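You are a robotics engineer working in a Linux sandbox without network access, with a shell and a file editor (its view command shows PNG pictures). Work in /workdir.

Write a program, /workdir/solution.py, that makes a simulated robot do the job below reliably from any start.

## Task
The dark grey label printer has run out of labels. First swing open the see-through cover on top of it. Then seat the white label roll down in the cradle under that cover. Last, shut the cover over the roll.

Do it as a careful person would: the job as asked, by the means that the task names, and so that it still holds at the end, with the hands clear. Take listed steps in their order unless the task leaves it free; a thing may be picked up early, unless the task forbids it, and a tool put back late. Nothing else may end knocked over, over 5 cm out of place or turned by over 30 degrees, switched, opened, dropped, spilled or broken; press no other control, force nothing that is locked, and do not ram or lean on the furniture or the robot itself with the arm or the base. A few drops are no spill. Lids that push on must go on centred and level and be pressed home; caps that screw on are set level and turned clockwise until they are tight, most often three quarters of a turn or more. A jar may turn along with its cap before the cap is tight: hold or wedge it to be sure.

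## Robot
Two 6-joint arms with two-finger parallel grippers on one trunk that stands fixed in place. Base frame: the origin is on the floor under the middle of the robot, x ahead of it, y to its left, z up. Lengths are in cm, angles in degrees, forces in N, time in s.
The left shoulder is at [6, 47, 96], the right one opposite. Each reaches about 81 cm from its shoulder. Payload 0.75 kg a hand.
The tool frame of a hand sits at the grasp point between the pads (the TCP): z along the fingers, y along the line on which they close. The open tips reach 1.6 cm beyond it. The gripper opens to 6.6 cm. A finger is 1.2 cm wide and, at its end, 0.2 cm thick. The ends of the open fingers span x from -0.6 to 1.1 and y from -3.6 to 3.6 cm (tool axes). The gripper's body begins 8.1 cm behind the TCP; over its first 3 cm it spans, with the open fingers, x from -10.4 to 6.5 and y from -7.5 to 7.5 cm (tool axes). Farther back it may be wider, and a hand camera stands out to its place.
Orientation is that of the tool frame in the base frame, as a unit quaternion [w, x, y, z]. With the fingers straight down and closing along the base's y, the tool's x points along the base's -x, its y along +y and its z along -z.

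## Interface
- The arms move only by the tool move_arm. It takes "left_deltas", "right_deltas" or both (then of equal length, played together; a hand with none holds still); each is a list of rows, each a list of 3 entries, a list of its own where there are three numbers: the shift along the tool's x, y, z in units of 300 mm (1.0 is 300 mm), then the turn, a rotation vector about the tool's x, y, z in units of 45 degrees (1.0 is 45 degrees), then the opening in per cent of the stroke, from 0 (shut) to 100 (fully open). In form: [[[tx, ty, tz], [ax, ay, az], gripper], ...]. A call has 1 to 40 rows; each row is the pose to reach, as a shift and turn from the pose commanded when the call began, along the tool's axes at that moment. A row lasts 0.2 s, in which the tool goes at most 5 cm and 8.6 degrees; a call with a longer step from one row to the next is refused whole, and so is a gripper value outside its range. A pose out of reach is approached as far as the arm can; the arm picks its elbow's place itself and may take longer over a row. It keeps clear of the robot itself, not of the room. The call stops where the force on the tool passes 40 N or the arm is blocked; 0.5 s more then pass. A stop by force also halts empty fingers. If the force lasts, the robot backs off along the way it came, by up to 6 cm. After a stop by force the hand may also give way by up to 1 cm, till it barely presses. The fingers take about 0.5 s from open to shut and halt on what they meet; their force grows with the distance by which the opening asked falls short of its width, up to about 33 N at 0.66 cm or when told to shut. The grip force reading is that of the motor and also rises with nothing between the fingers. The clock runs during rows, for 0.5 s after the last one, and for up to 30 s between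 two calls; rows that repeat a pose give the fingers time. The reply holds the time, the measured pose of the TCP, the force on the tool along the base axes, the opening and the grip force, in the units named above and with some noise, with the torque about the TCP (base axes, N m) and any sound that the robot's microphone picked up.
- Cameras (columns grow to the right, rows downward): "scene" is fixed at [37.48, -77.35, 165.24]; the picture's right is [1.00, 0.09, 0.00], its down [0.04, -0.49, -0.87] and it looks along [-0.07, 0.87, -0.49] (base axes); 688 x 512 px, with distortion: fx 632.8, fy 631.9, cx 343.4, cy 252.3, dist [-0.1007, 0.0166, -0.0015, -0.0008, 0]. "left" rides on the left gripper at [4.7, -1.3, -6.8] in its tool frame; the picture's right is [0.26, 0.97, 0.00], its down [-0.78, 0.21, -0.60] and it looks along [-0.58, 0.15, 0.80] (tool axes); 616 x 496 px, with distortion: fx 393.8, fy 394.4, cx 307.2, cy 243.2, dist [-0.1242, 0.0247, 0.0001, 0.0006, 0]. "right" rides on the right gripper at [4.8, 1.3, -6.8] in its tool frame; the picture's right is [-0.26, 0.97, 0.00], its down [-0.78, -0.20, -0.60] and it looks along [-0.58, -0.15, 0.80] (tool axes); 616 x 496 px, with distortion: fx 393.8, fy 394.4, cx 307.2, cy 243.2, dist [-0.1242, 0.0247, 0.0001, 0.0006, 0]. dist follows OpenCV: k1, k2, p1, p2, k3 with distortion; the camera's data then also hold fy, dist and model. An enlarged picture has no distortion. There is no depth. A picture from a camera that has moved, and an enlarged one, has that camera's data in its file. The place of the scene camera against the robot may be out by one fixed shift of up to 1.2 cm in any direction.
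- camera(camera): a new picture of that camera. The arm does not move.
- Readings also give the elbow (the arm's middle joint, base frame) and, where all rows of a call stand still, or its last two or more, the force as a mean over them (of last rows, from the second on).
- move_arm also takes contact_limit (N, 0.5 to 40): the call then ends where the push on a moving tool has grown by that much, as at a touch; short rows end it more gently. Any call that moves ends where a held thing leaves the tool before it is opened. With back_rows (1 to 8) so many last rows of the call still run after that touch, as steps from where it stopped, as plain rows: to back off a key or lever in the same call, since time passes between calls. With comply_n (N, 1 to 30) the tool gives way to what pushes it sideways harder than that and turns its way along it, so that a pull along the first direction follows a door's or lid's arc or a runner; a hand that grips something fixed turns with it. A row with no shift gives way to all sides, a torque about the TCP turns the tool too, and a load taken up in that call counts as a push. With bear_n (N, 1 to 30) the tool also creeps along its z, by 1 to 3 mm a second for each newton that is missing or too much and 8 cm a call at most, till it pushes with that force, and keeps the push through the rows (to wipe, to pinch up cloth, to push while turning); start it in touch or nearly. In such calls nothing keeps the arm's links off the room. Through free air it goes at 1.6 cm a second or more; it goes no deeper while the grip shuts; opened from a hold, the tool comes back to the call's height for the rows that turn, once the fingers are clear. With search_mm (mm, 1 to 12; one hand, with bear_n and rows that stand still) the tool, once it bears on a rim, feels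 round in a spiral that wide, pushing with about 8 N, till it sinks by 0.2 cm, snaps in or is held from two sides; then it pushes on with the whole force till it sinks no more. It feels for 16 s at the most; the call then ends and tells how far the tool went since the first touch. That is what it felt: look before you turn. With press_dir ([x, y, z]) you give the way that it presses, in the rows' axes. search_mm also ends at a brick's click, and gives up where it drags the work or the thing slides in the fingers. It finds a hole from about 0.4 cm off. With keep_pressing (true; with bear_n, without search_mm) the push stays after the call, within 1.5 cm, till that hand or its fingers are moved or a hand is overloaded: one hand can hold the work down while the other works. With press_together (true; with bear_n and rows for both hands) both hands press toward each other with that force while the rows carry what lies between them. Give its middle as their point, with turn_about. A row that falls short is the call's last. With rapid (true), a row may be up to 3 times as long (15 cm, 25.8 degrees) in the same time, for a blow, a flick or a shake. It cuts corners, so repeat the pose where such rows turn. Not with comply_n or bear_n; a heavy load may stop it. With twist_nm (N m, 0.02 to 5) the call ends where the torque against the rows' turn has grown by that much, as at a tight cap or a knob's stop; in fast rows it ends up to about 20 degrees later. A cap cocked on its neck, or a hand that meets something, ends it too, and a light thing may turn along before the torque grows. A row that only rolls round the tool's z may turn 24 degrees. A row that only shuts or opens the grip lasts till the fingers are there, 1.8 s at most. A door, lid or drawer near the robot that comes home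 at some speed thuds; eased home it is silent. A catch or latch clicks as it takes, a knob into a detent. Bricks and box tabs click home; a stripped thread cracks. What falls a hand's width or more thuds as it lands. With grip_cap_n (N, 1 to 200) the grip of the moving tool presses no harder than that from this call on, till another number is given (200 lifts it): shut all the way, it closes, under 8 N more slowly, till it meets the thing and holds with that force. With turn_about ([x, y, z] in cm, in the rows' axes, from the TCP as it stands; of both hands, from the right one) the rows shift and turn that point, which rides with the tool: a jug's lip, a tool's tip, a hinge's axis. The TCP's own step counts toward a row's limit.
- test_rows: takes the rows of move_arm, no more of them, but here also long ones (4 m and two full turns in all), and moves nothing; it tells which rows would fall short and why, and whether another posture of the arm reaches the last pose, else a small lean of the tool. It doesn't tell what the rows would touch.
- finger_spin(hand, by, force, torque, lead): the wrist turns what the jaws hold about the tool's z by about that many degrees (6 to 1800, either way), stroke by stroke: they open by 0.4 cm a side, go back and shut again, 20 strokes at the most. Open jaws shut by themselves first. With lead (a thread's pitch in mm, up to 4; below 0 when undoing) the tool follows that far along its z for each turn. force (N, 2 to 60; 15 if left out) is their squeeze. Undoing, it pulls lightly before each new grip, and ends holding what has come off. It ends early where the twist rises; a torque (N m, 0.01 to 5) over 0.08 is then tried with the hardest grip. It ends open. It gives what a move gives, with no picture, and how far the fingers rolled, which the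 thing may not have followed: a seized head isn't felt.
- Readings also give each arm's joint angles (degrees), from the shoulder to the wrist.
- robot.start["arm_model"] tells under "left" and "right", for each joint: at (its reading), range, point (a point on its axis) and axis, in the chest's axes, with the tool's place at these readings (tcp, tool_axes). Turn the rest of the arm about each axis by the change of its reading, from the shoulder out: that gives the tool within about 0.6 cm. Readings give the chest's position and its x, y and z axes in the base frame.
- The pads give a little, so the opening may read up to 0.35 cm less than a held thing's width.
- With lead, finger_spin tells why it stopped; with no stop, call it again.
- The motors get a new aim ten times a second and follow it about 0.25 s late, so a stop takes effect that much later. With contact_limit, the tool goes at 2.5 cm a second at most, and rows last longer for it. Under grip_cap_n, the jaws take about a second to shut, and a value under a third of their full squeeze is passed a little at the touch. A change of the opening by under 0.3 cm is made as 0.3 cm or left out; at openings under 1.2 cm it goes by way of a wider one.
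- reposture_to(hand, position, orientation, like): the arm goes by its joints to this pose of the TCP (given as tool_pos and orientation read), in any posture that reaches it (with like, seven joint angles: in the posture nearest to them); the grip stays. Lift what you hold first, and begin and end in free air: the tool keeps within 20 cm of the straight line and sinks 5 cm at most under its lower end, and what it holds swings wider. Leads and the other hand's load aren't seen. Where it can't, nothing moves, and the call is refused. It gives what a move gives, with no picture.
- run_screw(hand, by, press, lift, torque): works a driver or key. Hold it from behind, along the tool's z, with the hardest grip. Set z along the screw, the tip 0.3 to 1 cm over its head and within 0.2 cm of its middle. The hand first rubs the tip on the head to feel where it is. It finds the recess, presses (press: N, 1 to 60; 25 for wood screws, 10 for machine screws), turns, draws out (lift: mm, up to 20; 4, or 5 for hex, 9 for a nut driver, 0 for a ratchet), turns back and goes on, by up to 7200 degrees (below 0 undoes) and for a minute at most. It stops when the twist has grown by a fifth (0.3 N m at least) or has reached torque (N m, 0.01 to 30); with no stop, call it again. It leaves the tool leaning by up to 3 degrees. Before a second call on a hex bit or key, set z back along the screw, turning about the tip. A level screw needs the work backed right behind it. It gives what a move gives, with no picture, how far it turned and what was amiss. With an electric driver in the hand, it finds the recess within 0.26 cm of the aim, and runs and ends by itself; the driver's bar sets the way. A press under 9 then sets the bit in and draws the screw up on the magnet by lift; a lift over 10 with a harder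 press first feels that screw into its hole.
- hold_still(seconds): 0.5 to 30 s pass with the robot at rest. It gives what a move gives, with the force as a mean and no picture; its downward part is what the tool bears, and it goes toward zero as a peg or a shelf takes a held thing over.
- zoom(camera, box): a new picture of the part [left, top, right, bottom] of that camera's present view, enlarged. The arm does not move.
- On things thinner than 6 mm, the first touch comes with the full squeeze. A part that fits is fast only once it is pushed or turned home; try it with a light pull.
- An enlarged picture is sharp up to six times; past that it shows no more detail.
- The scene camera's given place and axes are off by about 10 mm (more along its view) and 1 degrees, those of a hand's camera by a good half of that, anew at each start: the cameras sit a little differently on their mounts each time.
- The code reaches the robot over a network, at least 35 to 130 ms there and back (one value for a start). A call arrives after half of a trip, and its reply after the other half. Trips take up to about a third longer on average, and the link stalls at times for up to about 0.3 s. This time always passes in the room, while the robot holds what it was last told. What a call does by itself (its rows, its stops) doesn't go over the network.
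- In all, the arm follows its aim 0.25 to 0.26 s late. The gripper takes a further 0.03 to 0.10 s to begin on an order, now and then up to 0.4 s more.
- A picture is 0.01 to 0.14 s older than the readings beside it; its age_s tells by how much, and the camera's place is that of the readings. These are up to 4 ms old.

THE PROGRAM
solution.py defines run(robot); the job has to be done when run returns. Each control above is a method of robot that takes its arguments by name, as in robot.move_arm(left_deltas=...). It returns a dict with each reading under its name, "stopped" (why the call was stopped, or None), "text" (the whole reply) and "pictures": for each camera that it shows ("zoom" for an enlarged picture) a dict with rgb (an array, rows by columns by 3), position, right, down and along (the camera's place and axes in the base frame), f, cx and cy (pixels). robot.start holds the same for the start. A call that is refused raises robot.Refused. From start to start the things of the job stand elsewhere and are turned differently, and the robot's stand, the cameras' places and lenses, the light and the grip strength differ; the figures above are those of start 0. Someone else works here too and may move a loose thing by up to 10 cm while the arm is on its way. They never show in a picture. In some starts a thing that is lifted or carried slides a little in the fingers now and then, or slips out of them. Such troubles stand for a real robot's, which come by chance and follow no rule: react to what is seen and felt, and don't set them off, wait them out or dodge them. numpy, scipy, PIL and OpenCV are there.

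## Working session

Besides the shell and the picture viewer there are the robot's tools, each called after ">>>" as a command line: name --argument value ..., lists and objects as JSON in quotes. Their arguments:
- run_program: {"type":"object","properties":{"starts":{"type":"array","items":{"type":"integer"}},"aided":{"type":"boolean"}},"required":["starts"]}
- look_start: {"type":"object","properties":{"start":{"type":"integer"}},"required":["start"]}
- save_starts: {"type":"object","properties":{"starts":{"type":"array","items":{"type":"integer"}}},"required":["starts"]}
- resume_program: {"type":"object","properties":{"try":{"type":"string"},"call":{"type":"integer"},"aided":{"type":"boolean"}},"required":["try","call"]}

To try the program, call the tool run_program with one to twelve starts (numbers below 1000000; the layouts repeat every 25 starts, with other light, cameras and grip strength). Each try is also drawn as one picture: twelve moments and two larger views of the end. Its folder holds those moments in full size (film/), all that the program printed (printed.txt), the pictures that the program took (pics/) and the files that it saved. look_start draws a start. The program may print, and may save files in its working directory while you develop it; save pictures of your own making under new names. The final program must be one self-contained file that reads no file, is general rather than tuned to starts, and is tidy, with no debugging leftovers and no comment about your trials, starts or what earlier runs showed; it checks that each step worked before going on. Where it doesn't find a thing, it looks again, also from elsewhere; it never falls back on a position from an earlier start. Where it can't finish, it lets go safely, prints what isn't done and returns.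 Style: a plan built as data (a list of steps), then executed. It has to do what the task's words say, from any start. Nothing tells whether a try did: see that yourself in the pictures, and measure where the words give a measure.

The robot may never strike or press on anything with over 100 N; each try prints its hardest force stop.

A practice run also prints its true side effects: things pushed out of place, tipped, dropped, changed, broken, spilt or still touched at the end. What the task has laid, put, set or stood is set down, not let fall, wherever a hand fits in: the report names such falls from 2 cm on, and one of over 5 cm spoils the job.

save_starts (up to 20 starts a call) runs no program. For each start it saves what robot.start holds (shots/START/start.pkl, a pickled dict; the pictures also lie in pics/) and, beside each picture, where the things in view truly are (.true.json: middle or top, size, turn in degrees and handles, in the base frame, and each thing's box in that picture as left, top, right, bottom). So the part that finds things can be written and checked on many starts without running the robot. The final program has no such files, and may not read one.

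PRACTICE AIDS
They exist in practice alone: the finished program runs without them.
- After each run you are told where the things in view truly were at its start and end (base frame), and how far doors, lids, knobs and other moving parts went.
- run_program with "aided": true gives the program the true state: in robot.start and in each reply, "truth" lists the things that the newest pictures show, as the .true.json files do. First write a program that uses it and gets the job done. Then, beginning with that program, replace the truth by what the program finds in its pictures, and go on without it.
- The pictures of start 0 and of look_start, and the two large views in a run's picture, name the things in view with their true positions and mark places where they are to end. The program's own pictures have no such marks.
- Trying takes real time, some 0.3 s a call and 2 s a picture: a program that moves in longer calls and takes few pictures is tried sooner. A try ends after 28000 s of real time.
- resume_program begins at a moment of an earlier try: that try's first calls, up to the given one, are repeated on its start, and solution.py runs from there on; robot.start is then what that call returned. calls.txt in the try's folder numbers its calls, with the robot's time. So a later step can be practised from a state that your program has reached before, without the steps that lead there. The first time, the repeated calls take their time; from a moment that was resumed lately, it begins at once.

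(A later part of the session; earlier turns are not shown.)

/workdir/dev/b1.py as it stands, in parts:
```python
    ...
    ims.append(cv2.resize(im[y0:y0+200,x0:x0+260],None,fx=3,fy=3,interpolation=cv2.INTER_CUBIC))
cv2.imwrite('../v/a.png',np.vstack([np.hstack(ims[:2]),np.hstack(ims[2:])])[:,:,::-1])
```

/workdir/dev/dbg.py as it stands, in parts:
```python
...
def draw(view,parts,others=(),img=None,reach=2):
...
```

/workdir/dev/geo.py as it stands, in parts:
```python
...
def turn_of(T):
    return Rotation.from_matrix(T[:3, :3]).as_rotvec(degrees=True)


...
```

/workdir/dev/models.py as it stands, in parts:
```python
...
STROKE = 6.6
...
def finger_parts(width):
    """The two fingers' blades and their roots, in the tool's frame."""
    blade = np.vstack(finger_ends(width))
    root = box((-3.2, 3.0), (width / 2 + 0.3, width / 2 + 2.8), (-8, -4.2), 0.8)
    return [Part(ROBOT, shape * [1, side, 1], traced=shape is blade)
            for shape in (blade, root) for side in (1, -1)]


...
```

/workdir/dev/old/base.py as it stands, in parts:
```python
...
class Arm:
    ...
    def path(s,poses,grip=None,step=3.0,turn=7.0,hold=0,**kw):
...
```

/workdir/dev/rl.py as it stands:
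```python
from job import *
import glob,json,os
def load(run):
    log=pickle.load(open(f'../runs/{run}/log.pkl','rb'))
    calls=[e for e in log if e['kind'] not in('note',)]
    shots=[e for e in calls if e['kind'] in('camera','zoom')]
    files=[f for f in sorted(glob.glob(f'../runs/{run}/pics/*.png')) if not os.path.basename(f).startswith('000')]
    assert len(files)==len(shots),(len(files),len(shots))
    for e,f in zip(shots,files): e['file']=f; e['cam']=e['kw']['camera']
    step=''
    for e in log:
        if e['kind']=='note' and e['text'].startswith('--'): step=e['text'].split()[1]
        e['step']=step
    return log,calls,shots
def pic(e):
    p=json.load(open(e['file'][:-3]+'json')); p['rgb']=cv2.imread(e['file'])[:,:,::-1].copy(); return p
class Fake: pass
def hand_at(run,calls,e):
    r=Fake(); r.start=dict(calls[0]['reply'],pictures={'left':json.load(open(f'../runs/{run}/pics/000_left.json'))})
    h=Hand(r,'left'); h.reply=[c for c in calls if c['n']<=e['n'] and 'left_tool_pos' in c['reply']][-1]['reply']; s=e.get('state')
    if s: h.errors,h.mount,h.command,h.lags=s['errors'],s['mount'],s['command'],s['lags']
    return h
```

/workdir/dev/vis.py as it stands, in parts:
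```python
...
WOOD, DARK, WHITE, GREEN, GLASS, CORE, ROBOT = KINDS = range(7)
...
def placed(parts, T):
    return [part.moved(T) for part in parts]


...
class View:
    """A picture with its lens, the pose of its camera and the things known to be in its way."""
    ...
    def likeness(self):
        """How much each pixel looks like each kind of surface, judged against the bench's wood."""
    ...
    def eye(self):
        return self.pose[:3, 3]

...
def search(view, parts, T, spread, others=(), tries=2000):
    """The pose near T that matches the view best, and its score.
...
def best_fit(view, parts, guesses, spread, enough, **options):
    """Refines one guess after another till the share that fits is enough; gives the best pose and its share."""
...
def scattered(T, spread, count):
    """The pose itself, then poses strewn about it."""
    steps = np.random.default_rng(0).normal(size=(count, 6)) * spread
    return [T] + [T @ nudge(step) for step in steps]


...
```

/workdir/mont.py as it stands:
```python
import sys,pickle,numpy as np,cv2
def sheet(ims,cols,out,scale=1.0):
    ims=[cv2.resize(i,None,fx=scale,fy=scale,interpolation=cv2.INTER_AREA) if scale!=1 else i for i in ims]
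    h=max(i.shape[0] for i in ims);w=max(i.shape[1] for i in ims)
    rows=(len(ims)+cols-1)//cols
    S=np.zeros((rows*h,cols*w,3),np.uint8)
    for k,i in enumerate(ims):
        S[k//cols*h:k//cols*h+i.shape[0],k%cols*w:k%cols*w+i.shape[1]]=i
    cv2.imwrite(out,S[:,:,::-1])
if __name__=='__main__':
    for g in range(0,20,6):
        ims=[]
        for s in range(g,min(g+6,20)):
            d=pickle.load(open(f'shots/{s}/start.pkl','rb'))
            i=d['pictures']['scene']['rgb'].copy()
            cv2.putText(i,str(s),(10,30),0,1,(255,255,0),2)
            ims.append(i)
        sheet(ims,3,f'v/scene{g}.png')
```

View /workdir/runs/016_start17/film.png

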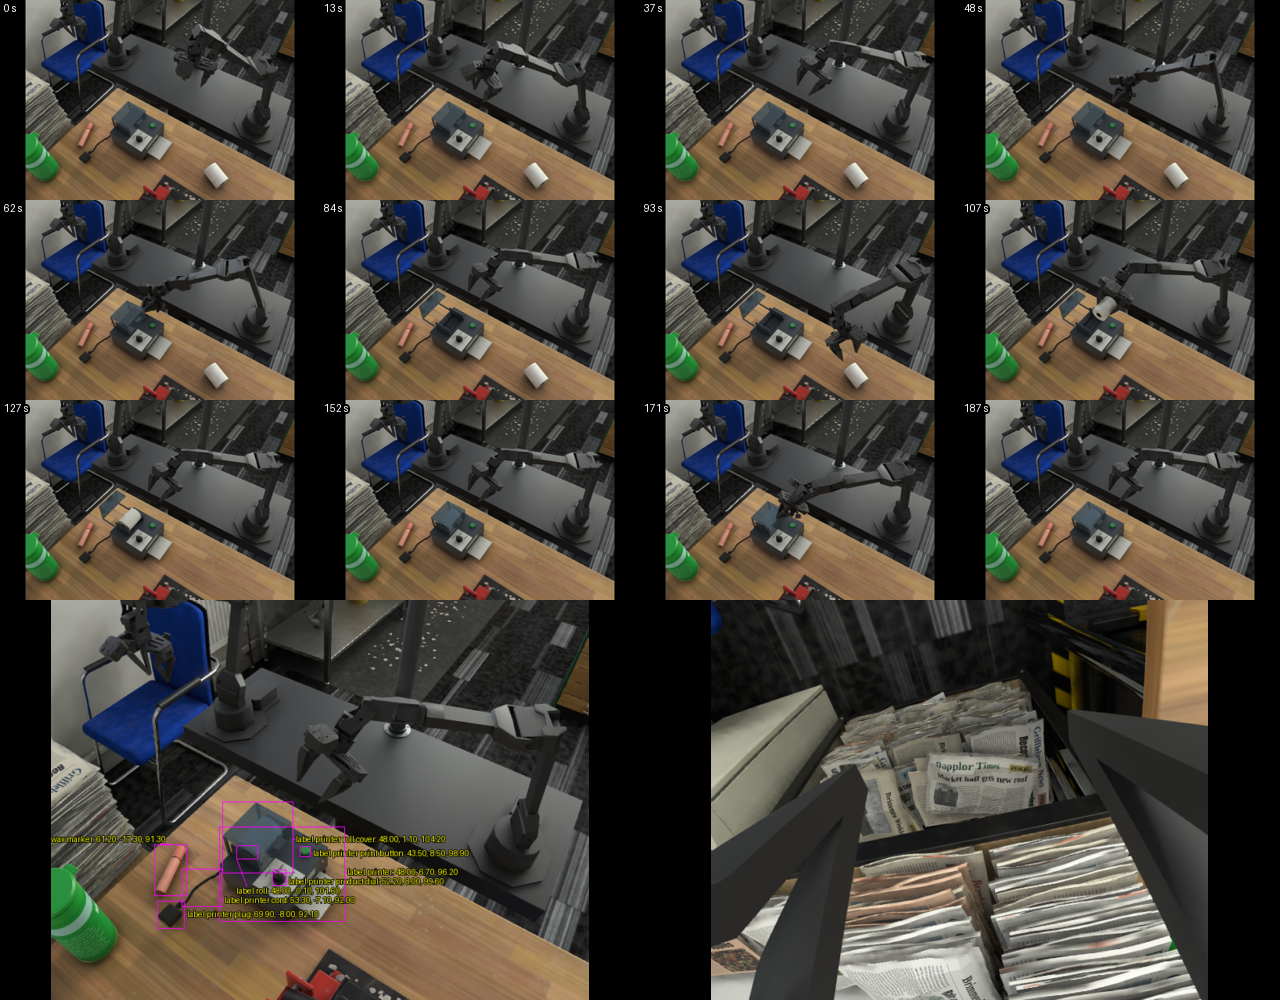

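>>> run_program --starts '[25,26,27,28,29,30,31,32,33,34,36,39]'

```text
start 25: the program ran to its end; ended at 188 s after 73 calls; force stops 0; side effects: none; picture: runs/017_start25/film.png
truly, at the start (base frame, cm): label printer roll cover middle [43.0, 6.1, 104.2], turned to -0.0 degrees (shut 0.0, open 90.0); label roll middle [37.4, 44.8, 93.1], turned -50.0 degrees; label printer print button middle [38.5, 13.5, 98.8], slid to -0.0 (shut 0.0, open 0.4); label printer product dial middle [47.2, 13.0, 99.6], turned to 0.0 degrees (shut 0.0, open 120.0); label printer middle [43.0, 11.7, 96.2], turned -180.0 degrees; label printer cord middle [48.3, -2.1, 92.0]; folded newspaper middle [69.7, -34.5, 114.9], turned -90.0 degrees; folded newspaper middle [69.8, -35.0, 112.7], turned 88.0 degrees; folded newspaper middle [69.8, -34.9, 110.5], turned -92.0 degrees; rumpled newspaper middle [69.0, -56.5, 104.6], turned -90.0 degrees; folded newspaper middle [69.5, -56.6, 101.8], turned -90.0 degrees; folded newspaper middle [70.1, -34.9, 106.2], turned -88.0 degrees; folded newspaper middle [70.4, -34.1, 108.4], turned 90.0 degrees; folded newspaper middle [70.3, -34.3, 104.0], turned -92.0 degrees; folded newspaper middle [69.6, -57.1, 99.6], turned -88.0 degrees; folded newspaper middle [68.8, -57.1, 97.4], turned -88.0 degrees
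truly, at the end (base frame, cm): label printer roll cover middle [43.0, 6.1, 104.2], turned to -0.0 degrees (shut 0.0, open 90.0); label roll middle [43.1, 4.8, 101.6], turned 0.0 degrees; label printer print button middle [38.5, 13.5, 98.9], slid to -0.0 (shut 0.0, open 0.4); label printer product dial middle [47.2, 13.0, 99.6], turned to 0.0 degrees (shut 0.0, open 120.0); label printer middle [43.0, 11.7, 96.2], turned -180.0 degrees; label printer cord middle [48.3, -2.1, 92.0]; wax marker middle [56.2, -12.3, 91.3], turned -158.0 degrees; label printer plug middle [64.9, -3.0, 92.1], turned -90.0 degrees; folded newspaper middle [69.7, -34.5, 114.9], turned -90.0 degrees; folded newspaper middle [69.8, -35.0, 112.7], turned 88.0 degrees; folded newspaper middle [69.8, -34.9, 110.5], turned -92.0 degrees; rumpled newspaper middle [69.0, -56.5, 104.6], turned -90.0 degrees; folded newspaper middle [69.5, -56.6, 101.8], turned -90.0 degrees; folded newspaper middle [70.1, -34.9, 106.2], turned -88.0 degrees; folded newspaper middle [70.4, -34.1, 108.4], turned 90.0 degrees; folded newspaper middle [70.3, -34.3, 104.0], turned -92.0 degrees
truly, parts that move: label printer roll cover turns from 0 (shut) to 90 (open) degrees: -0 at the start, -0 to 87.8 on the way, -0 at the end; label printer print button slides from 0 (shut) to 4 (open) mm: -0 at the start, -0 to -0 on the way, -0 at the end; label printer product dial turns from 0 (shut) to 120 (open) degrees: 0 at the start, 0 to 0 on the way, 0 at the end; briquette press ram slides from -2 (shut) to 50 (open) mm: 0 at the start, 0 to 0 on the way, 0 at the end; wipes tub lid turns from 0 (shut) to 120 (open) degrees: -0 at the start, -0 to -0 on the way, -0 at the end
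The roll is seated and the cover is shut over it.

start 26: the program ran to its end; ended at 181 s after 73 calls; force stops 0; side effects: none; picture: runs/017_start26/film.png
truly, at the start (base frame, cm): label printer roll cover middle [48.0, 6.1, 104.2], turned to -0.0 degrees (shut 0.0, open 90.0); label roll middle [35.7, 30.7, 93.1], turned -27.0 degrees; label printer print button middle [43.5, 13.5, 98.8], slid to -0.0 (shut 0.0, open 0.4); label printer product dial middle [52.2, 13.0, 99.6], turned to 0.0 degrees (shut 0.0, open 120.0); label printer middle [48.0, 11.7, 96.2], turned -180.0 degrees; label printer cord middle [53.3, -2.1, 92.0]
truly, at the end (base frame, cm): label printer roll cover middle [48.0, 6.2, 104.2], turned to -0.0 degrees (shut 0.0, open 90.0); label roll middle [48.2, 4.9, 101.6], turned 0.0 degrees; label printer print button middle [43.5, 13.5, 98.9], slid to -0.0 (shut 0.0, open 0.4); label printer middle [48.0, 11.8, 96.2], turned 180.0 degrees; label printer product dial middle [52.2, 13.0, 99.6], turned to 0.0 degrees (shut 0.0, open 120.0); label printer cord middle [53.3, -2.1, 92.0]; wax marker middle [61.2, -12.3, 91.3], turned -158.0 degrees; label printer plug middle [69.9, -3.0, 92.1], turned -90.0 degrees
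truly, parts that move: label printer roll cover turns from 0 (shut) to 90 (open) degrees: -0 at the start, -0 to 87.4 on the way, -0 at the end; label printer print button slides from 0 (shut) to 4 (open) mm: -0 at the start, -0 to -0 on the way, -0 at the end; label printer product dial turns from 0 (shut) to 120 (open) degrees: 0 at the start, 0 to 0 on the way, 0 at the end; briquette press ram slides from -2 (shut) to 50 (open) mm: 0 at the start, 0 to 0 on the way, 0 at the end; wipes tub lid turns from 0 (shut) to 120 (open) degrees: -0 at the start, -0 to -0 on the way, -0 at the end
The roll is seated and the cover is shut over it.

start 27: the program ran to its end; ended at 126 s after 46 calls; force stops 0; side effects: none; picture: runs/017_start27/film.png
truly, at the start (base frame, cm): label printer roll cover middle [48.0, 1.1, 104.2], turned to -0.0 degrees (shut 0.0, open 90.0); label roll middle [35.9, 37.1, 93.1], turned 127.0 degrees; label printer print button middle [43.5, 8.5, 98.8], slid to -0.0 (shut 0.0, open 0.4); label printer product dial middle [52.2, 8.0, 99.6], turned to 0.0 degrees (shut 0.0, open 120.0); label printer middle [48.0, 6.7, 96.2], turned -180.0 degrees
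truly, at the end (base frame, cm): label printer roll cover middle [48.0, 1.1, 104.2], turned to -0.0 degrees (shut 0.0, open 90.0); label roll middle [35.9, 37.1, 93.1], turned 127.0 degrees; label printer print button middle [43.5, 8.5, 98.8], slid to -0.0 (shut 0.0, open 0.4); label printer product dial middle [52.2, 8.0, 99.6], turned to 0.0 degrees (shut 0.0, open 120.0); label printer middle [48.0, 6.7, 96.2], turned -180.0 degrees; label printer cord middle [53.3, -7.1, 92.0]
truly, parts that move: label printer roll cover turns from 0 (shut) to 90 (open) degrees: -0 at the start, -0 to -0 on the way, -0 at the end; label printer print button slides from 0 (shut) to 4 (open) mm: -0 at the start, -0 to -0 on the way, -0 at the end; label printer product dial turns from 0 (shut) to 120 (open) degrees: 0 at the start, 0 to 0 on the way, 0 at the end; briquette press ram slides from -2 (shut) to 50 (open) mm: 0 at the start, 0 to 0 on the way, 0 at the end
Could not calibrate the arm on the printer: the fingers can't be made out
Could not calibrate the arm on the printer: the fingers can't be made out
Could not calibrate the arm on the printer: the fingers can't be made out
Not done: calibrate the arm on the printer; look at the cover and the cradle; free the cover from its catch; swing the cover open; find the roll; pick up the roll; seat the roll in the cradle.

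start 28: the program ran to its end; ended at 182 s after 75 calls; force stops 0; side effects: none; picture: runs/017_start28/film.png
truly, at the start (base frame, cm): label printer roll cover middle [48.0, 6.1, 104.2], turned to -0.0 degrees (shut 0.0, open 90.0); label roll middle [43.9, 44.0, 93.1], turned 59.0 degrees; label printer roll cradle top [48.0, 4.8, 98.5], turned -180.0 degrees; label printer print button middle [43.5, 13.5, 98.8], slid to -0.0 (shut 0.0, open 0.4); label printer product dial middle [52.2, 13.0, 99.6], turned to 0.0 degrees (shut 0.0, open 120.0); label printer middle [48.0, 11.7, 96.2], turned -180.0 degrees; label printer cord middle [53.3, -2.1, 92.0]
truly, at the end (base frame, cm): label printer roll cover middle [48.0, 6.2, 104.2], turned to -0.0 degrees (shut 0.0, open 90.0); label roll middle [48.0, 4.7, 101.6], turned 0.0 degrees; label printer roll cradle top [48.0, 4.8, 98.5], turned -180.0 degrees; label printer print button middle [43.5, 13.5, 98.9], slid to -0.0 (shut 0.0, open 0.4); label printer middle [48.0, 11.8, 96.2], turned -180.0 degrees; label printer product dial middle [52.2, 13.0, 99.6], turned to 0.0 degrees (shut 0.0, open 120.0); label printer cord middle [53.3, -2.1, 92.0]; wax marker middle [61.2, -12.3, 91.3], turned -158.0 degrees; label printer plug middle [69.9, -3.0, 92.1], turned -90.0 degrees
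truly, parts that move: label printer roll cover turns from 0 (shut) to 90 (open) degrees: -0 at the start, -0 to 88.3 on the way, -0 at the end; label printer print button slides from 0 (shut) to 4 (open) mm: -0 at the start, -0 to -0 on the way, -0 at the end; label printer product dial turns from 0 (shut) to 120 (open) degrees: 0 at the start, 0 to 0 on the way, 0 at the end; briquette press ram slides from -2 (shut) to 50 (open) mm: 0 at the start, 0 to 0 on the way, 0 at the end; wipes tub lid turns from 0 (shut) to 120 (open) degrees: -0 at the start, -0 to -0 on the way, -0 at the end
The roll is seated and the cover is shut over it.

start 29: the program ran to its end; ended at 175 s after 72 calls; force stops 0; side effects: none; picture: runs/017_start29/film.png
truly, at the start (base frame, cm): label printer roll cover middle [43.0, 6.1, 104.2], turned to -0.0 degrees (shut 0.0, open 90.0); label roll middle [36.8, 32.1, 93.1], turned -122.0 degrees; label printer print button middle [38.5, 13.5, 98.8], slid to -0.0 (shut 0.0, open 0.4); label printer product dial middle [47.2, 13.0, 99.6], turned to 0.0 degrees (shut 0.0, open 120.0); label printer middle [43.0, 11.7, 96.2], turned -180.0 degrees; folded newspaper middle [69.7, -34.5, 114.9], turned -90.0 degrees; folded newspaper middle [69.8, -35.0, 112.7], turned 88.0 degrees; folded newspaper middle [69.8, -34.9, 110.5], turned -92.0 degrees; rumpled newspaper middle [70.0, -34.5, 116.9], turned -87.0 degrees; rumpled newspaper middle [69.0, -56.5, 104.6], turned -90.0 degrees; label printer cord middle [48.3, -2.1, 92.0]; folded newspaper middle [70.1, -34.9, 106.2], turned -88.0 degrees; folded newspaper middle [70.4, -34.1, 108.4], turned 90.0 degrees; folded newspaper middle [69.5, -56.6, 101.8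], turned -90.0 degrees; folded newspaper middle [70.3, -34.3, 104.0], turned -92.0 degrees; folded newspaper middle [69.6, -57.1, 99.6], turned -88.0 degrees
truly, at the end (base frame, cm): label printer roll cover middle [43.0, 6.1, 104.2], turned to -0.0 degrees (shut 0.0, open 90.0); label roll middle [43.2, 4.9, 101.6], turned 180.0 degrees; label printer print button middle [38.5, 13.5, 98.9], slid to -0.0 (shut 0.0, open 0.4); label printer product dial middle [47.2, 13.0, 99.6], turned to 0.0 degrees (shut 0.0, open 120.0); label printer middle [43.0, 11.7, 96.2], turned -180.0 degrees; label printer cord middle [48.3, -2.1, 92.0]; wax marker middle [56.2, -12.3, 91.3], turned -158.0 degrees; label printer plug middle [64.9, -3.0, 92.1], turned -90.0 degrees; folded newspaper middle [69.7, -34.5, 114.9], turned -90.0 degrees; folded newspaper middle [69.8, -35.0, 112.7], turned 88.0 degrees; folded newspaper middle [69.8, -34.9, 110.5], turned -92.0 degrees; rumpled newspaper middle [70.0, -34.5, 116.9], turned -87.0 degrees; rumpled newspaper middle [69.0, -56.5, 104.6], turned -90.0 degrees; folded newspaper middle [70.1, -34.9, 106.2], turned -88.0 degrees; folded newspaper middle [70.4, -34.1, 108.4], turned 90.0 degrees; folded newspaper middle [69.5, -56.6, 101.8], turned -90.0 degrees
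truly, parts that move: label printer roll cover turns from 0 (shut) to 90 (open) degrees: -0 at the start, -0 to 87.1 on the way, -0 at the end; label printer print button slides from 0 (shut) to 4 (open) mm: -0 at the start, -0 to -0 on the way, -0 at the end; label printer product dial turns from 0 (shut) to 120 (open) degrees: 0 at the start, 0 to 0 on the way, 0 at the end; briquette press ram slides from -2 (shut) to 50 (open) mm: 0 at the start, 0 to 0 on the way, 0 at the end; wipes tub lid turns from 0 (shut) to 120 (open) degrees: -0 at the start, -0 to -0 on the way, -0 at the end
The roll is seated and the cover is shut over it.

start 30: the program ran to its end; ended at 177 s after 74 calls; force stops 0; side effects: none; picture: runs/017_start30/film.png
truly, at the start (base frame, cm): label printer roll cover middle [48.0, 6.1, 104.2], turned to -0.0 degrees (shut 0.0, open 90.0); label roll middle [46.5, 41.9, 93.1], turned -169.0 degrees; label printer print button middle [43.5, 13.5, 98.8], slid to -0.0 (shut 0.0, open 0.4); label printer product dial middle [52.2, 13.0, 99.6], turned to 0.0 degrees (shut 0.0, open 120.0); label printer middle [48.0, 11.7, 96.2], turned -180.0 degrees; label printer cord middle [53.3, -2.1, 92.0]
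truly, at the end (base frame, cm): label printer roll cover middle [48.0, 6.2, 104.2], turned to -0.0 degrees (shut 0.0, open 90.0); label roll middle [47.9, 4.9, 101.6], turned 179.0 degrees; label printer roll cradle top [48.0, 4.8, 98.5], turned 180.0 degrees; label printer print button middle [43.5, 13.5, 98.9], slid to -0.0 (shut 0.0, open 0.4); label printer product dial middle [52.2, 13.0, 99.6], turned to 0.0 degrees (shut 0.0, open 120.0); label printer middle [48.0, 11.8, 96.2], turned 180.0 degrees; label printer cord middle [53.3, -2.1, 92.0]; wax marker middle [61.2, -12.3, 91.3], turned -158.0 degrees; label printer plug middle [69.9, -3.0, 92.1], turned -90.0 degrees
truly, parts that move: label printer roll cover turns from 0 (shut) to 90 (open) degrees: -0 at the start, -0 to 88.5 on the way, -0 at the end; label printer print button slides from 0 (shut) to 4 (open) mm: -0 at the start, -0 to -0 on the way, -0 at the end; label printer product dial turns from 0 (shut) to 120 (open) degrees: 0 at the start, 0 to 0 on the way, 0 at the end; briquette press ram slides from -2 (shut) to 50 (open) mm: 0 at the start, 0 to 0 on the way, 0 at the end; wipes tub lid turns from 0 (shut) to 120 (open) degrees: -0 at the start, -0 to -0 on the way, -0 at the end
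The roll is seated and the cover is shut over it.

start 31: the program ran to its end; ended at 197 s after 76 calls; force stops 0; side effects: none; picture: runs/017_start31/film.png
truly, at the start (base frame, cm): label printer roll cover middle [48.0, 1.1, 104.2], turned to -0.0 degrees (shut 0.0, open 90.0); label roll middle [35.6, 34.5, 93.1], turned 73.0 degrees; label printer print button middle [43.5, 8.5, 98.8], slid to -0.0 (shut 0.0, open 0.4); briquette press ram middle [73.0, 35.5, 109.2], slid to 0.0 (shut -0.2, open 5.0)
truly, at the end (base frame, cm): label printer roll cover middle [48.0, 1.1, 104.2], turned to -0.0 degrees (shut 0.0, open 90.0); label roll middle [48.0, -0.1, 101.6], turned -180.0 degrees; label printer print button middle [43.5, 8.5, 98.9], slid to -0.0 (shut 0.0, open 0.4); label printer product dial middle [52.2, 8.0, 99.6], turned to 0.0 degrees (shut 0.0, open 120.0); label printer middle [48.0, 6.7, 96.2], turned -180.0 degrees; wax marker middle [61.2, -17.3, 91.3], turned -158.0 degrees; label printer plug middle [69.9, -8.0, 92.1], turned -90.0 degrees
truly, parts that move: label printer roll cover turns from 0 (shut) to 90 (open) degrees: -0 at the start, -0 to 88.6 on the way, -0 at the end; label printer print button slides from 0 (shut) to 4 (open) mm: -0 at the start, -0 to -0 on the way, -0 at the end; briquette press ram slides from -2 (shut) to 50 (open) mm: 0 at the start, 0 to 0 on the way, 0 at the end; label printer product dial turns from 0 (shut) to 120 (open) degrees: 0 at the start, 0 to 0 on the way, 0 at the end; wipes tub lid turns from 0 (shut) to 120 (open) degrees: -0 at the start, -0 to -0 on the way, -0 at the end
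The roll is seated and the cover is shut over it.

start 32: the program ran to its end; ended at 182 s after 72 calls; force stops 0; side effects: none; picture: runs/017_start32/film.png
truly, at the start (base frame, cm): label printer roll cover middle [43.0, 6.1, 104.2], turned to -0.0 degrees (shut 0.0, open 90.0); label roll middle [34.6, 37.1, 93.1], turned 57.0 degrees; label printer roll cradle top [43.0, 4.8, 98.5], turned -180.0 degrees; label printer print button middle [38.5, 13.5, 98.8], slid to -0.0 (shut 0.0, open 0.4); label printer product dial middle [47.2, 13.0, 99.6], turned to 0.0 degrees (shut 0.0, open 120.0); label printer middle [43.0, 11.7, 96.2], turned -180.0 degrees; label printer cord middle [48.3, -2.1, 92.0]; folded newspaper middle [69.7, -34.5, 114.9], turned -90.0 degrees; folded newspaper middle [69.8, -35.0, 112.7], turned 88.0 degrees; rumpled newspaper middle [69.0, -56.5, 104.6], turned -90.0 degrees; folded newspaper middle [69.8, -34.9, 110.5], turned -92.0 degrees; rumpled newspaper middle [70.0, -34.5, 116.9], turned -87.0 degrees; folded newspaper middle [69.5, -56.6, 101.8], turned -90.0 degrees; folded newspaper middle [70.1, -34.9, 106.2], turned -88.0 degrees; folded newspaper middle [70.4, -34.1, 108.4], turned 90.0 degrees; folded newspaper middle [69.6, -57.1, 99.6], turned -88.0 degrees
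truly, at the end (base frame, cm): label printer roll cover middle [43.0, 6.2, 104.2], turned to -0.0 degrees (shut 0.0, open 90.0); label roll middle [43.1, 4.9, 101.6], turned 0.0 degrees; label printer roll cradle top [43.0, 4.8, 98.5], turned 180.0 degrees; label printer print button middle [38.5, 13.5, 98.9], slid to -0.0 (shut 0.0, open 0.4); label printer product dial middle [47.2, 13.0, 99.6], turned to 0.0 degrees (shut 0.0, open 120.0); label printer middle [43.0, 11.8, 96.2], turned 180.0 degrees; label printer cord middle [48.3, -2.1, 92.0]; wax marker middle [56.2, -12.3, 91.3], turned -158.0 degrees; label printer plug middle [64.9, -3.0, 92.1], turned -90.0 degrees; folded newspaper middle [69.7, -34.5, 114.9], turned -90.0 degrees; folded newspaper middle [69.8, -35.0, 112.7], turned 88.0 degrees; rumpled newspaper middle [69.0, -56.5, 104.6], turned -90.0 degrees; folded newspaper middle [69.8, -34.9, 110.5], turned -92.0 degrees; rumpled newspaper middle [70.0, -34.5, 116.9], turned -87.0 degrees; folded newspaper middle [69.5, -56.6, 101.8], turned -90.0 degrees; folded newspaper middle [70.1, -34.9, 106.2], turned -88.0 degrees
truly, parts that move: label printer roll cover turns from 0 (shut) to 90 (open) degrees: -0 at the start, -0 to 87.8 on the way, -0 at the end; label printer print button slides from 0 (shut) to 4 (open) mm: -0 at the start, -0 to -0 on the way, -0 at the end; label printer product dial turns from 0 (shut) to 120 (open) degrees: 0 at the start, 0 to 0 on the way, 0 at the end; briquette press ram slides from -2 (shut) to 50 (open) mm: 0 at the start, 0 to 0 on the way, 0 at the end; wipes tub lid turns from 0 (shut) to 120 (open) degrees: -0 at the start, -0 to -0 on the way, -0 at the end
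The roll is seated and the cover is shut over it.

start 33: the program ran to its end; ended at 192 s after 78 calls; force stops 0; side effects: none; picture: runs/017_start33/film.png
truly, at the start (base frame, cm): label printer roll cover middle [48.0, 1.1, 104.2], turned to -0.0 degrees (shut 0.0, open 90.0); label roll middle [46.5, 32.6, 93.1], turned -159.0 degrees; label printer roll cradle top [48.0, -0.2, 98.5], turned -180.0 degrees; label printer product dial middle [52.2, 8.0, 99.6], turned to 0.0 degrees (shut 0.0, open 120.0); label printer middle [48.0, 6.7, 96.2], turned -180.0 degrees
truly, at the end (base frame, cm): label printer roll cover middle [48.0, 1.1, 104.2], turned to -0.0 degrees (shut 0.0, open 90.0); label roll middle [48.0, -0.2, 101.6], turned -180.0 degrees; label printer roll cradle top [48.0, -0.2, 98.5], turned -180.0 degrees; label printer print button middle [43.5, 8.5, 98.9], slid to -0.0 (shut 0.0, open 0.4); label printer middle [48.0, 6.7, 96.2], turned -180.0 degrees; label printer product dial middle [52.2, 8.0, 99.6], turned to 0.0 degrees (shut 0.0, open 120.0); label printer cord middle [53.3, -7.1, 92.0]; wax marker middle [61.2, -17.3, 91.3], turned -158.0 degrees; label printer plug middle [69.9, -8.0, 92.1], turned -90.0 degrees
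truly, parts that move: label printer roll cover turns from 0 (shut) to 90 (open) degrees: -0 at the start, -0 to 86.4 on the way, -0 at the end; label printer product dial turns from 0 (shut) to 120 (open) degrees: 0 at the start, 0 to 0 on the way, 0 at the end; briquette press ram slides from -2 (shut) to 50 (open) mm: 0 at the start, 0 to 0 on the way, 0 at the end; label printer print button slides from 0 (shut) to 4 (open) mm: -0 at the start, -0 to -0 on the way, -0 at the end; wipes tub lid turns from 0 (shut) to 120 (open) degrees: -0 at the start, -0 to -0 on the way, -0 at the end
The roll is seated and the cover is shut over it.

start 34: the program ran to its end; ended at 174 s after 74 calls; force stops 0; side effects: none; picture: runs/017_start34/film.png
truly, at the start (base frame, cm): label printer roll cover middle [48.0, 6.1, 104.2], turned to -0.0 degrees (shut 0.0, open 90.0); label roll middle [50.1, 33.5, 93.1], turned -172.0 degrees; label printer print button middle [43.5, 13.5, 98.8], slid to -0.0 (shut 0.0, open 0.4); label printer product dial middle [52.2, 13.0, 99.6], turned to 0.0 degrees (shut 0.0, open 120.0); label printer middle [48.0, 11.7, 96.2], turned -180.0 degrees; label printer cord middle [53.3, -2.1, 92.0]
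truly, at the end (base frame, cm): label printer roll cover middle [48.0, 6.2, 104.2], turned to -0.0 degrees (shut 0.0, open 90.0); label roll middle [48.0, 4.7, 101.6], turned 180.0 degrees; label printer print button middle [43.5, 13.5, 98.9], slid to -0.0 (shut 0.0, open 0.4); label printer product dial middle [52.2, 13.0, 99.6], turned to 0.0 degrees (shut 0.0, open 120.0); label printer middle [48.0, 11.8, 96.2], turned 180.0 degrees; label printer cord middle [53.3, -2.1, 92.0]; wax marker middle [61.2, -12.3, 91.3], turned -158.0 degrees; label printer plug middle [69.9, -3.0, 92.1], turned -90.0 degrees
truly, parts that move: label printer roll cover turns from 0 (shut) to 90 (open) degrees: -0 at the start, -0 to 87.8 on the way, -0 at the end; label printer print button slides from 0 (shut) to 4 (open) mm: -0 at the start, -0 to -0 on the way, -0 at the end; label printer product dial turns from 0 (shut) to 120 (open) degrees: 0 at the start, 0 to 0 on the way, 0 at the end; briquette press ram slides from -2 (shut) to 50 (open) mm: 0 at the start, 0 to 0 on the way, 0 at the end; wipes tub lid turns from 0 (shut) to 120 (open) degrees: -0 at the start, -0 to -0 on the way, -0 at the end
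The roll is seated and the cover is shut over it.

start 36: the program ran to its end; ended at 174 s after 72 calls; force stops 0; side effects: none; picture: runs/017_start36/film.png
truly, at the start (base frame, cm): label printer roll cover middle [48.0, 1.1, 104.2], turned to -0.0 degrees (shut 0.0, open 90.0); label roll middle [51.8, 29.5, 93.1], turned -7.0 degrees; label printer print button middle [43.5, 8.5, 98.8], slid to -0.0 (shut 0.0, open 0.4); label printer product dial middle [52.2, 8.0, 99.6], turned to 0.0 degrees (shut 0.0, open 120.0); label printer middle [48.0, 6.7, 96.2], turned -180.0 degrees
truly, at the end (base frame, cm): label printer roll cover middle [48.0, 1.1, 104.2], turned to -0.0 degrees (shut 0.0, open 90.0); label roll middle [48.1, -0.1, 101.6], turned 1.0 degrees; label printer print button middle [43.5, 8.5, 98.9], slid to -0.0 (shut 0.0, open 0.4); label printer middle [48.0, 6.7, 96.2], turned -180.0 degrees; label printer product dial middle [52.2, 8.0, 99.6], turned to 0.0 degrees (shut 0.0, open 120.0); label printer cord middle [53.3, -7.1, 92.0]; wax marker middle [61.2, -17.3, 91.3], turned -158.0 degrees; label printer plug middle [69.9, -8.0, 92.1], turned -90.0 degrees
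truly, parts that move: label printer roll cover turns from 0 (shut) to 90 (open) degrees: -0 at the start, -0 to 87.1 on the way, -0 at the end; label printer print button slides from 0 (shut) to 4 (open) mm: -0 at the start, -0 to -0 on the way, -0 at the end; label printer product dial turns from 0 (shut) to 120 (open) degrees: 0 at the start, 0 to 0 on the way, 0 at the end; briquette press ram slides from -2 (shut) to 50 (open) mm: 0 at the start, 0 to 0 on the way, 0 at the end; wipes tub lid turns from 0 (shut) to 120 (open) degrees: -0 at the start, -0 to -0 on the way, -0 at the end
The roll is seated and the cover is shut over it.

start 39: the program ran to its end; ended at 186 s after 74 calls; force stops 0; side effects: none; picture: runs/017_start39/film.png
truly, at the start (base frame, cm): label printer roll cover middle [48.0, 6.1, 104.2], turned to -0.0 degrees (shut 0.0, open 90.0); label roll middle [35.9, 42.0, 93.1], turned -34.0 degrees; label printer print button middle [43.5, 13.5, 98.8], slid to -0.0 (shut 0.0, open 0.4); label printer product dial middle [52.2, 13.0, 99.6], turned to 0.0 degrees (shut 0.0, open 120.0); label printer middle [48.0, 11.7, 96.2], turned -180.0 degrees
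truly, at the end (base frame, cm): label printer roll cover middle [48.0, 6.2, 104.2], turned to -0.0 degrees (shut 0.0, open 90.0); label roll middle [48.0, 4.7, 101.6], turned 0.0 degrees; label printer print button middle [43.5, 13.6, 98.9], slid to -0.0 (shut 0.0, open 0.4); label printer product dial middle [52.2, 13.0, 99.6], turned to 0.0 degrees (shut 0.0, open 120.0); label printer middle [48.0, 11.8, 96.2], turned 180.0 degrees; label printer cord middle [53.3, -2.1, 91.9]; wax marker middle [61.2, -12.3, 91.3], turned -158.0 degrees; label printer plug middle [69.8, -3.0, 92.1], turned -90.0 degrees
truly, parts that move: label printer roll cover turns from 0 (shut) to 90 (open) degrees: -0 at the start, -0 to 88.6 on the way, -0 at the end; label printer print button slides from 0 (shut) to 4 (open) mm: -0 at the start, -0 to -0 on the way, -0 at the end; label printer product dial turns from 0 (shut) to 120 (open) degrees: 0 at the start, 0 to 0 on the way, 0 at the end; briquette press ram slides from -2 (shut) to 50 (open) mm: 0 at the start, 0 to 0 on the way, 0 at the end; wipes tub lid turns from 0 (shut) to 120 (open) degrees: -0 at the start, -0 to -0 on the way, -0 at the end
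The roll is seated and the cover is shut over it.
```

```bash
cd /workdir/dev && export OMP_NUM_THREADS=1 && grep -v '^--' ../runs/017_start27/notes.txt | head -8; python3 sm.py 017 2>&1 | tail -12 | cut -c1-200; cat > b4.py <<'E'
from rl import *
import sys
run=sys.argv[1]
log,calls,shots=load(run)
ps=[pic(e) for e in shots if e['step']=='survey' and e['cam']=='left'][:6]
h=hand_at(run,calls,shots[0]); 
mean=dict(ps[0],rgb=np.mean([p['rgb'] for p in ps],0))
v=View(mean,h.drawn_mount); fingers=finger_parts(STROKE); spread=np.repeat([0.6,0.55],3)
T0,sc=search(v,fingers[:2],np.eye(4),spread); print(T0[:3,3],turn_of(T0),sc)
T,share=best_fit(v,fingers,scattered(T0,spread/4,40),spread,0.93,anchor=np.eye(4),reaches=(20,10,6,4,3,2)); print(T[:3,3],turn_of(T),share)
a=draw(v,placed(fingers,T)); b=(np.repeat(v.likeness[ROBOT][...,None],3,2)*255).astype(np.uint8)
cv2.imwrite('../v/a.png',np.hstack([a,b])[:,:,::-1])
E
python3 b4.py 017_start27
```

```text
survey 0.00
survey 0.00
survey 0.77
survey 0.73
survey 0.67
survey 0.79
mount 0.43 [ 0.95 -0.49 -0.36] [ 0.31  0.04 -0.17]
TROUBLE the fingers can't be made out
start25 sv0.86 mt0.99 cal0.11 ins0.83 cov0.71 pry [1.91] roll1.9 gr0.87 slide [] ent 1 dip [(0.05, 2.68)] dn [0.03] cr [0.17, 1.7] F [14, 18, 22] np 3 ap 6 []
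start26 sv0.82 mt1.00 cal0.05 ins0.81 cov0.68 pry [1.92] roll1.8 gr0.86 slide [(-0.5, -1)] ent 1 dip [(0.04, 2.59)] dn [-0.01] cr [0.3, 1.64] F [15, 23, 30] np 5 ap 6 []
Traceback (most recent call last):
  File "/workdir/dev/sm.py", line 12, in <module>
    print(d.split('/')[-1][4:],'sv%.2f mt%.2f cal%.2f ins%.2f cov%.2f'%(mn('survey',0),mn('mount',0),max(g('calibration')[0][:-6]),mn('inspect',0),mn('inspect',-1)),
                                                                                                         ~~~~~~~~~~~~~~~~^^^
IndexError: list index out of range
[-0.1  -0.35  0.32] [-0.12  0.04  0.12] 0.015774191811764343
[ 0.95 -0.49 -0.36] [ 0.31  0.04 -0.17] 0.42696629213483145
```

View /workdir/v/a.png

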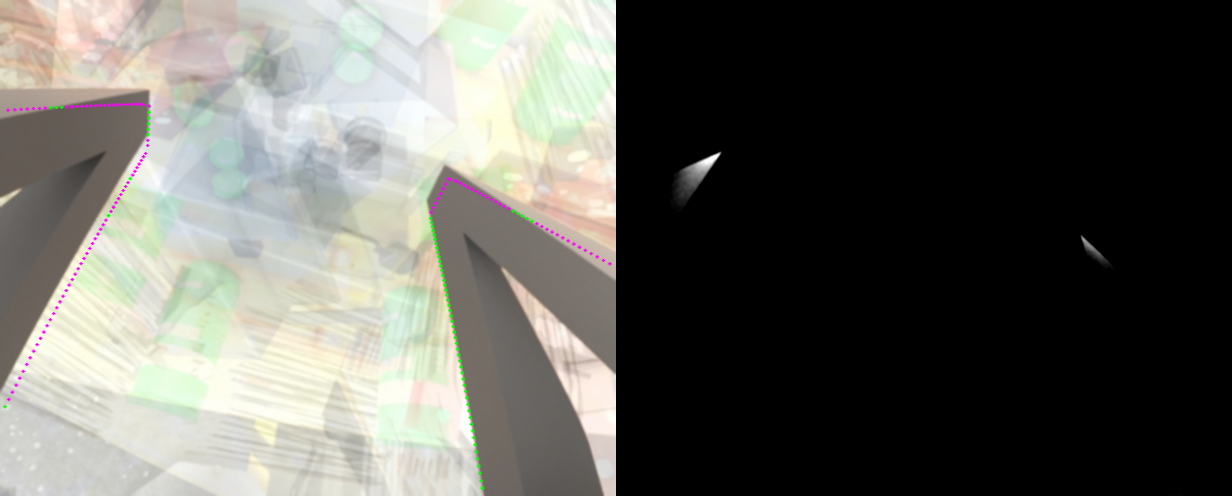

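```bash
cd /workdir/dev && export OMP_NUM_THREADS=1 && cat > b5.py <<'E'
from rl import *
import sys
sys.path.insert(0,'..')
from mont import sheet
run=sys.argv[1]
log,calls,shots=load(run)
ps=[pic(e)['rgb'] for e in shots if e['step']=='survey' and e['cam']=='left'][:6]
ps+=[cv2.imread(f'../runs/{run}/pics/000_{c}.png')[:,:,::-1] for c in('left','scene')]
sheet(ps,4,'../v/a.png',0.6)
E
python3 b5.py 017_start27; cat > b6.py <<'E'
from rl import *
for d in sorted(glob.glob('../runs/01[3-7]_*')):
    run=d.split('/')[-1]
    try: log,calls,shots=load(run)
    except Exception as x: continue
    ps=[pic(e)['rgb'] for e in shots if e['cam']=='left'][:6]
    print(run[4:].replace('start',''),[int(np.median(p[...,1])) for p in ps[:3]],int(100*np.mean([(p.max(2)>250).mean() for p in ps])),end=' | ')
E
python3 b6.py
```

```text
0 [88, 91, 102] 0 | 8 [90, 93, 101] 0 | 1 [75, 71, 88] 0 | 10 [105, 93, 100] 0 | 11 [102, 101, 124] 0 | 2 [68, 64, 67] 0 | 3 [76, 72, 79] 0 | 4 [86, 78, 84] 0 | 5 [76, 85, 84] 0 | 6 [77, 76, 76] 0 | 7 [72, 69, 75] 0 | 9 [78, 66, 67] 0 | 1 [74, 71, 58] 0 | 10 [105, 94, 71] 0 | 2 [68, 65, 50] 0 | 3 [76, 72, 54] 0 | 1 [75, 71, 58] 0 | 12 [79, 91, 69] 0 | 13 [64, 68, 53] 0 | 14 [87, 91, 67] 0 | 15 [81, 86, 70] 0 | 16 [80, 78, 51] 0 | 17 [84, 90, 76] 0 | 18 [80, 80, 67] 0 | 19 [60, 75, 57] 0 | 25 [90, 81, 65] 0 | 26 [80, 77, 55] 0 | 27 [244, 246, 203] 52 | 28 [77, 68, 58] 0 | 29 [79, 63, 59] 0 | 30 [88, 81, 67] 0 | 31 [77, 64, 67] 0 | 32 [69, 66, 61] 0 | 33 [83, 77, 57] 0 | 34 [70, 78, 68] 0 | 36 [98, 103, 76] 0 | 39 [70, 72, 62] 0 | 
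```

View /workdir/v/a.png

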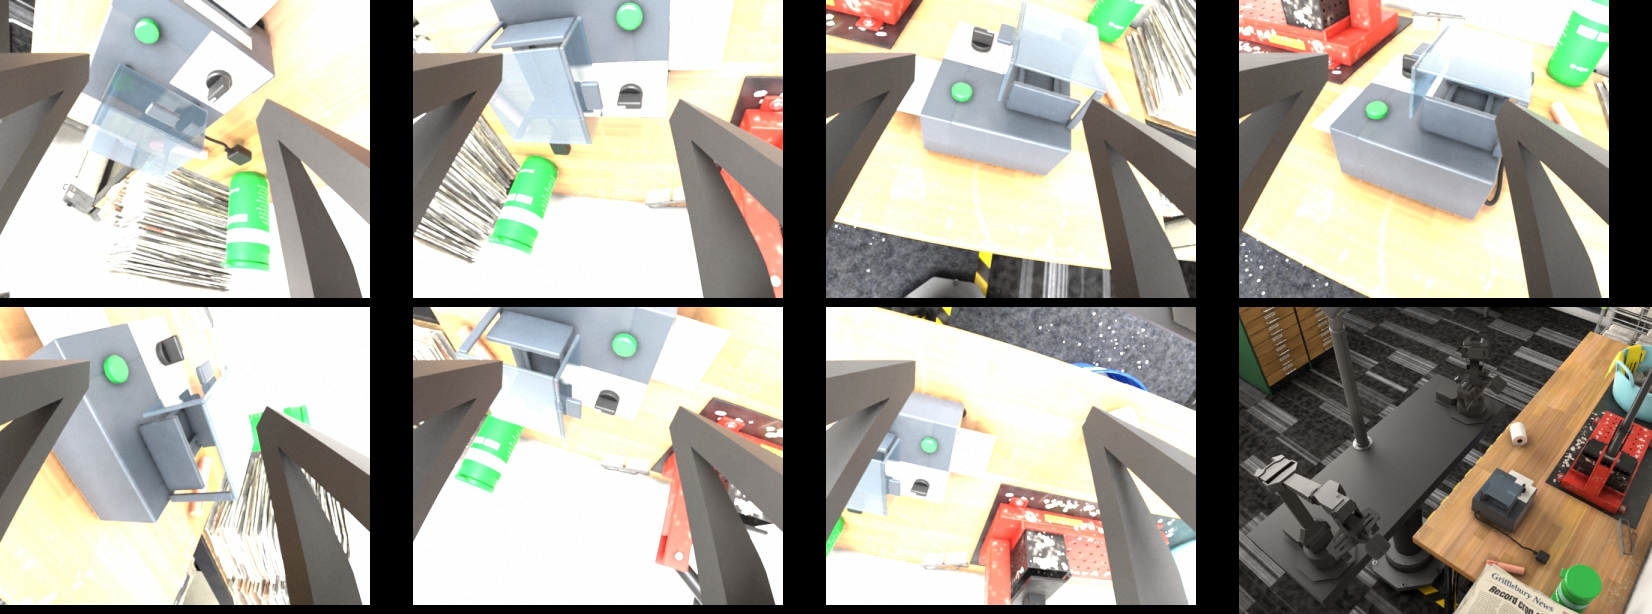

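>>> save_starts --starts '[50,51,52,53,54,55,56,57,58,59,60,61,62,63,64,65,66,67,68,69]'

```text
shots/50: start.pkl, pics/000_scene.true.json, pics/000_right.true.json, pics/000_left.true.json
shots/51: start.pkl, pics/000_scene.true.json, pics/000_right.true.json, pics/000_left.true.json
shots/52: start.pkl, pics/000_scene.true.json, pics/000_right.true.json, pics/000_left.true.json
shots/53: start.pkl, pics/000_scene.true.json, pics/000_right.true.json, pics/000_left.true.json
shots/54: start.pkl, pics/000_scene.true.json, pics/000_right.true.json, pics/000_left.true.json
shots/55: start.pkl, pics/000_scene.true.json, pics/000_right.true.json, pics/000_left.true.json
shots/56: start.pkl, pics/000_scene.true.json, pics/000_right.true.json, pics/000_left.true.json
shots/57: start.pkl, pics/000_scene.true.json, pics/000_right.true.json, pics/000_left.true.json
shots/58: start.pkl, pics/000_scene.true.json, pics/000_right.true.json, pics/000_left.true.json
shots/59: start.pkl, pics/000_scene.true.json, pics/000_right.true.json, pics/000_left.true.json
shots/60: start.pkl, pics/000_scene.true.json, pics/000_right.true.json, pics/000_left.true.json
shots/61: start.pkl, pics/000_scene.true.json, pics/000_right.true.json, pics/000_left.true.json
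shots/62: start.pkl, pics/000_scene.true.json, pics/000_right.true.json, pics/000_left.true.json
shots/63: start.pkl, pics/000_scene.true.json, pics/000_right.true.json, pics/000_left.true.json
shots/64: start.pkl, pics/000_scene.true.json, pics/000_right.true.json, pics/000_left.true.json
shots/65: start.pkl, pics/000_scene.true.json, pics/000_right.true.json, pics/000_left.true.json
shots/66: start.pkl, pics/000_scene.true.json, pics/000_right.true.json, pics/000_left.true.json
shots/67: start.pkl, pics/000_scene.true.json, pics/000_right.true.json, pics/000_left.true.json
shots/68: start.pkl, pics/000_scene.true.json, pics/000_right.true.json, pics/000_left.true.json
shots/69: start.pkl, pics/000_scene.true.json, pics/000_right.true.json, pics/000_left.true.json
```

>>> save_starts --starts '[75,76,77,78,79,80,81,82,83,84,85,86,87,88,89,90,91,92,93,94]'

```text
shots/75: start.pkl, pics/000_scene.true.json, pics/000_right.true.json, pics/000_left.true.json
shots/76: start.pkl, pics/000_scene.true.json, pics/000_right.true.json, pics/000_left.true.json
shots/77: start.pkl, pics/000_scene.true.json, pics/000_right.true.json, pics/000_left.true.json
shots/78: start.pkl, pics/000_scene.true.json, pics/000_right.true.json, pics/000_left.true.json
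shots/79: start.pkl, pics/000_scene.true.json, pics/000_right.true.json, pics/000_left.true.json
shots/80: start.pkl, pics/000_scene.true.json, pics/000_right.true.json, pics/000_left.true.json
shots/81: start.pkl, pics/000_scene.true.json, pics/000_right.true.json, pics/000_left.true.json
shots/82: start.pkl, pics/000_scene.true.json, pics/000_right.true.json, pics/000_left.true.json
shots/83: start.pkl, pics/000_scene.true.json, pics/000_right.true.json, pics/000_left.true.json
shots/84: start.pkl, pics/000_scene.true.json, pics/000_right.true.json, pics/000_left.true.json
shots/85: start.pkl, pics/000_scene.true.json, pics/000_right.true.json, pics/000_left.true.json
shots/86: start.pkl, pics/000_scene.true.json, pics/000_right.true.json, pics/000_left.true.json
shots/87: start.pkl, pics/000_scene.true.json, pics/000_right.true.json, pics/000_left.true.json
shots/88: start.pkl, pics/000_scene.true.json, pics/000_right.true.json, pics/000_left.true.json
shots/89: start.pkl, pics/000_scene.true.json, pics/000_right.true.json, pics/000_left.true.json
shots/90: start.pkl, pics/000_scene.true.json, pics/000_right.true.json, pics/000_left.true.json
shots/91: start.pkl, pics/000_scene.true.json, pics/000_right.true.json, pics/000_left.true.json
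shots/92: start.pkl, pics/000_scene.true.json, pics/000_right.true.json, pics/000_left.true.json
shots/93: start.pkl, pics/000_scene.true.json, pics/000_right.true.json, pics/000_left.true.json
shots/94: start.pkl, pics/000_scene.true.json, pics/000_right.true.json, pics/000_left.true.json
```

>>> save_starts --starts '[100,101,102,103,104,105,106,107,108,109,110,111,112,113,114,115,116,117,118,119]'

```text
shots/100: start.pkl, pics/000_scene.true.json, pics/000_right.true.json, pics/000_left.true.json
shots/101: start.pkl, pics/000_scene.true.json, pics/000_right.true.json, pics/000_left.true.json
shots/102: start.pkl, pics/000_scene.true.json, pics/000_right.true.json, pics/000_left.true.json
shots/103: start.pkl, pics/000_scene.true.json, pics/000_right.true.json, pics/000_left.true.json
shots/104: start.pkl, pics/000_scene.true.json, pics/000_right.true.json, pics/000_left.true.json
shots/105: start.pkl, pics/000_scene.true.json, pics/000_right.true.json, pics/000_left.true.json
shots/106: start.pkl, pics/000_scene.true.json, pics/000_right.true.json, pics/000_left.true.json
shots/107: start.pkl, pics/000_scene.true.json, pics/000_right.true.json, pics/000_left.true.json
shots/108: start.pkl, pics/000_scene.true.json, pics/000_right.true.json, pics/000_left.true.json
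shots/109: start.pkl, pics/000_scene.true.json, pics/000_right.true.json, pics/000_left.true.json
shots/110: start.pkl, pics/000_scene.true.json, pics/000_right.true.json, pics/000_left.true.json
shots/111: start.pkl, pics/000_scene.true.json, pics/000_right.true.json, pics/000_left.true.json
shots/112: start.pkl, pics/000_scene.true.json, pics/000_right.true.json, pics/000_left.true.json
shots/113: start.pkl, pics/000_scene.true.json, pics/000_right.true.json, pics/000_left.true.json
shots/114: start.pkl, pics/000_scene.true.json, pics/000_right.true.json, pics/000_left.true.json
shots/115: start.pkl, pics/000_scene.true.json, pics/000_right.true.json, pics/000_left.true.json
shots/116: start.pkl, pics/000_scene.true.json, pics/000_right.true.json, pics/000_left.true.json
shots/117: start.pkl, pics/000_scene.true.json, pics/000_right.true.json, pics/000_left.true.json
shots/118: start.pkl, pics/000_scene.true.json, pics/000_right.true.json, pics/000_left.true.json
shots/119: start.pkl, pics/000_scene.true.json, pics/000_right.true.json, pics/000_left.true.json
```

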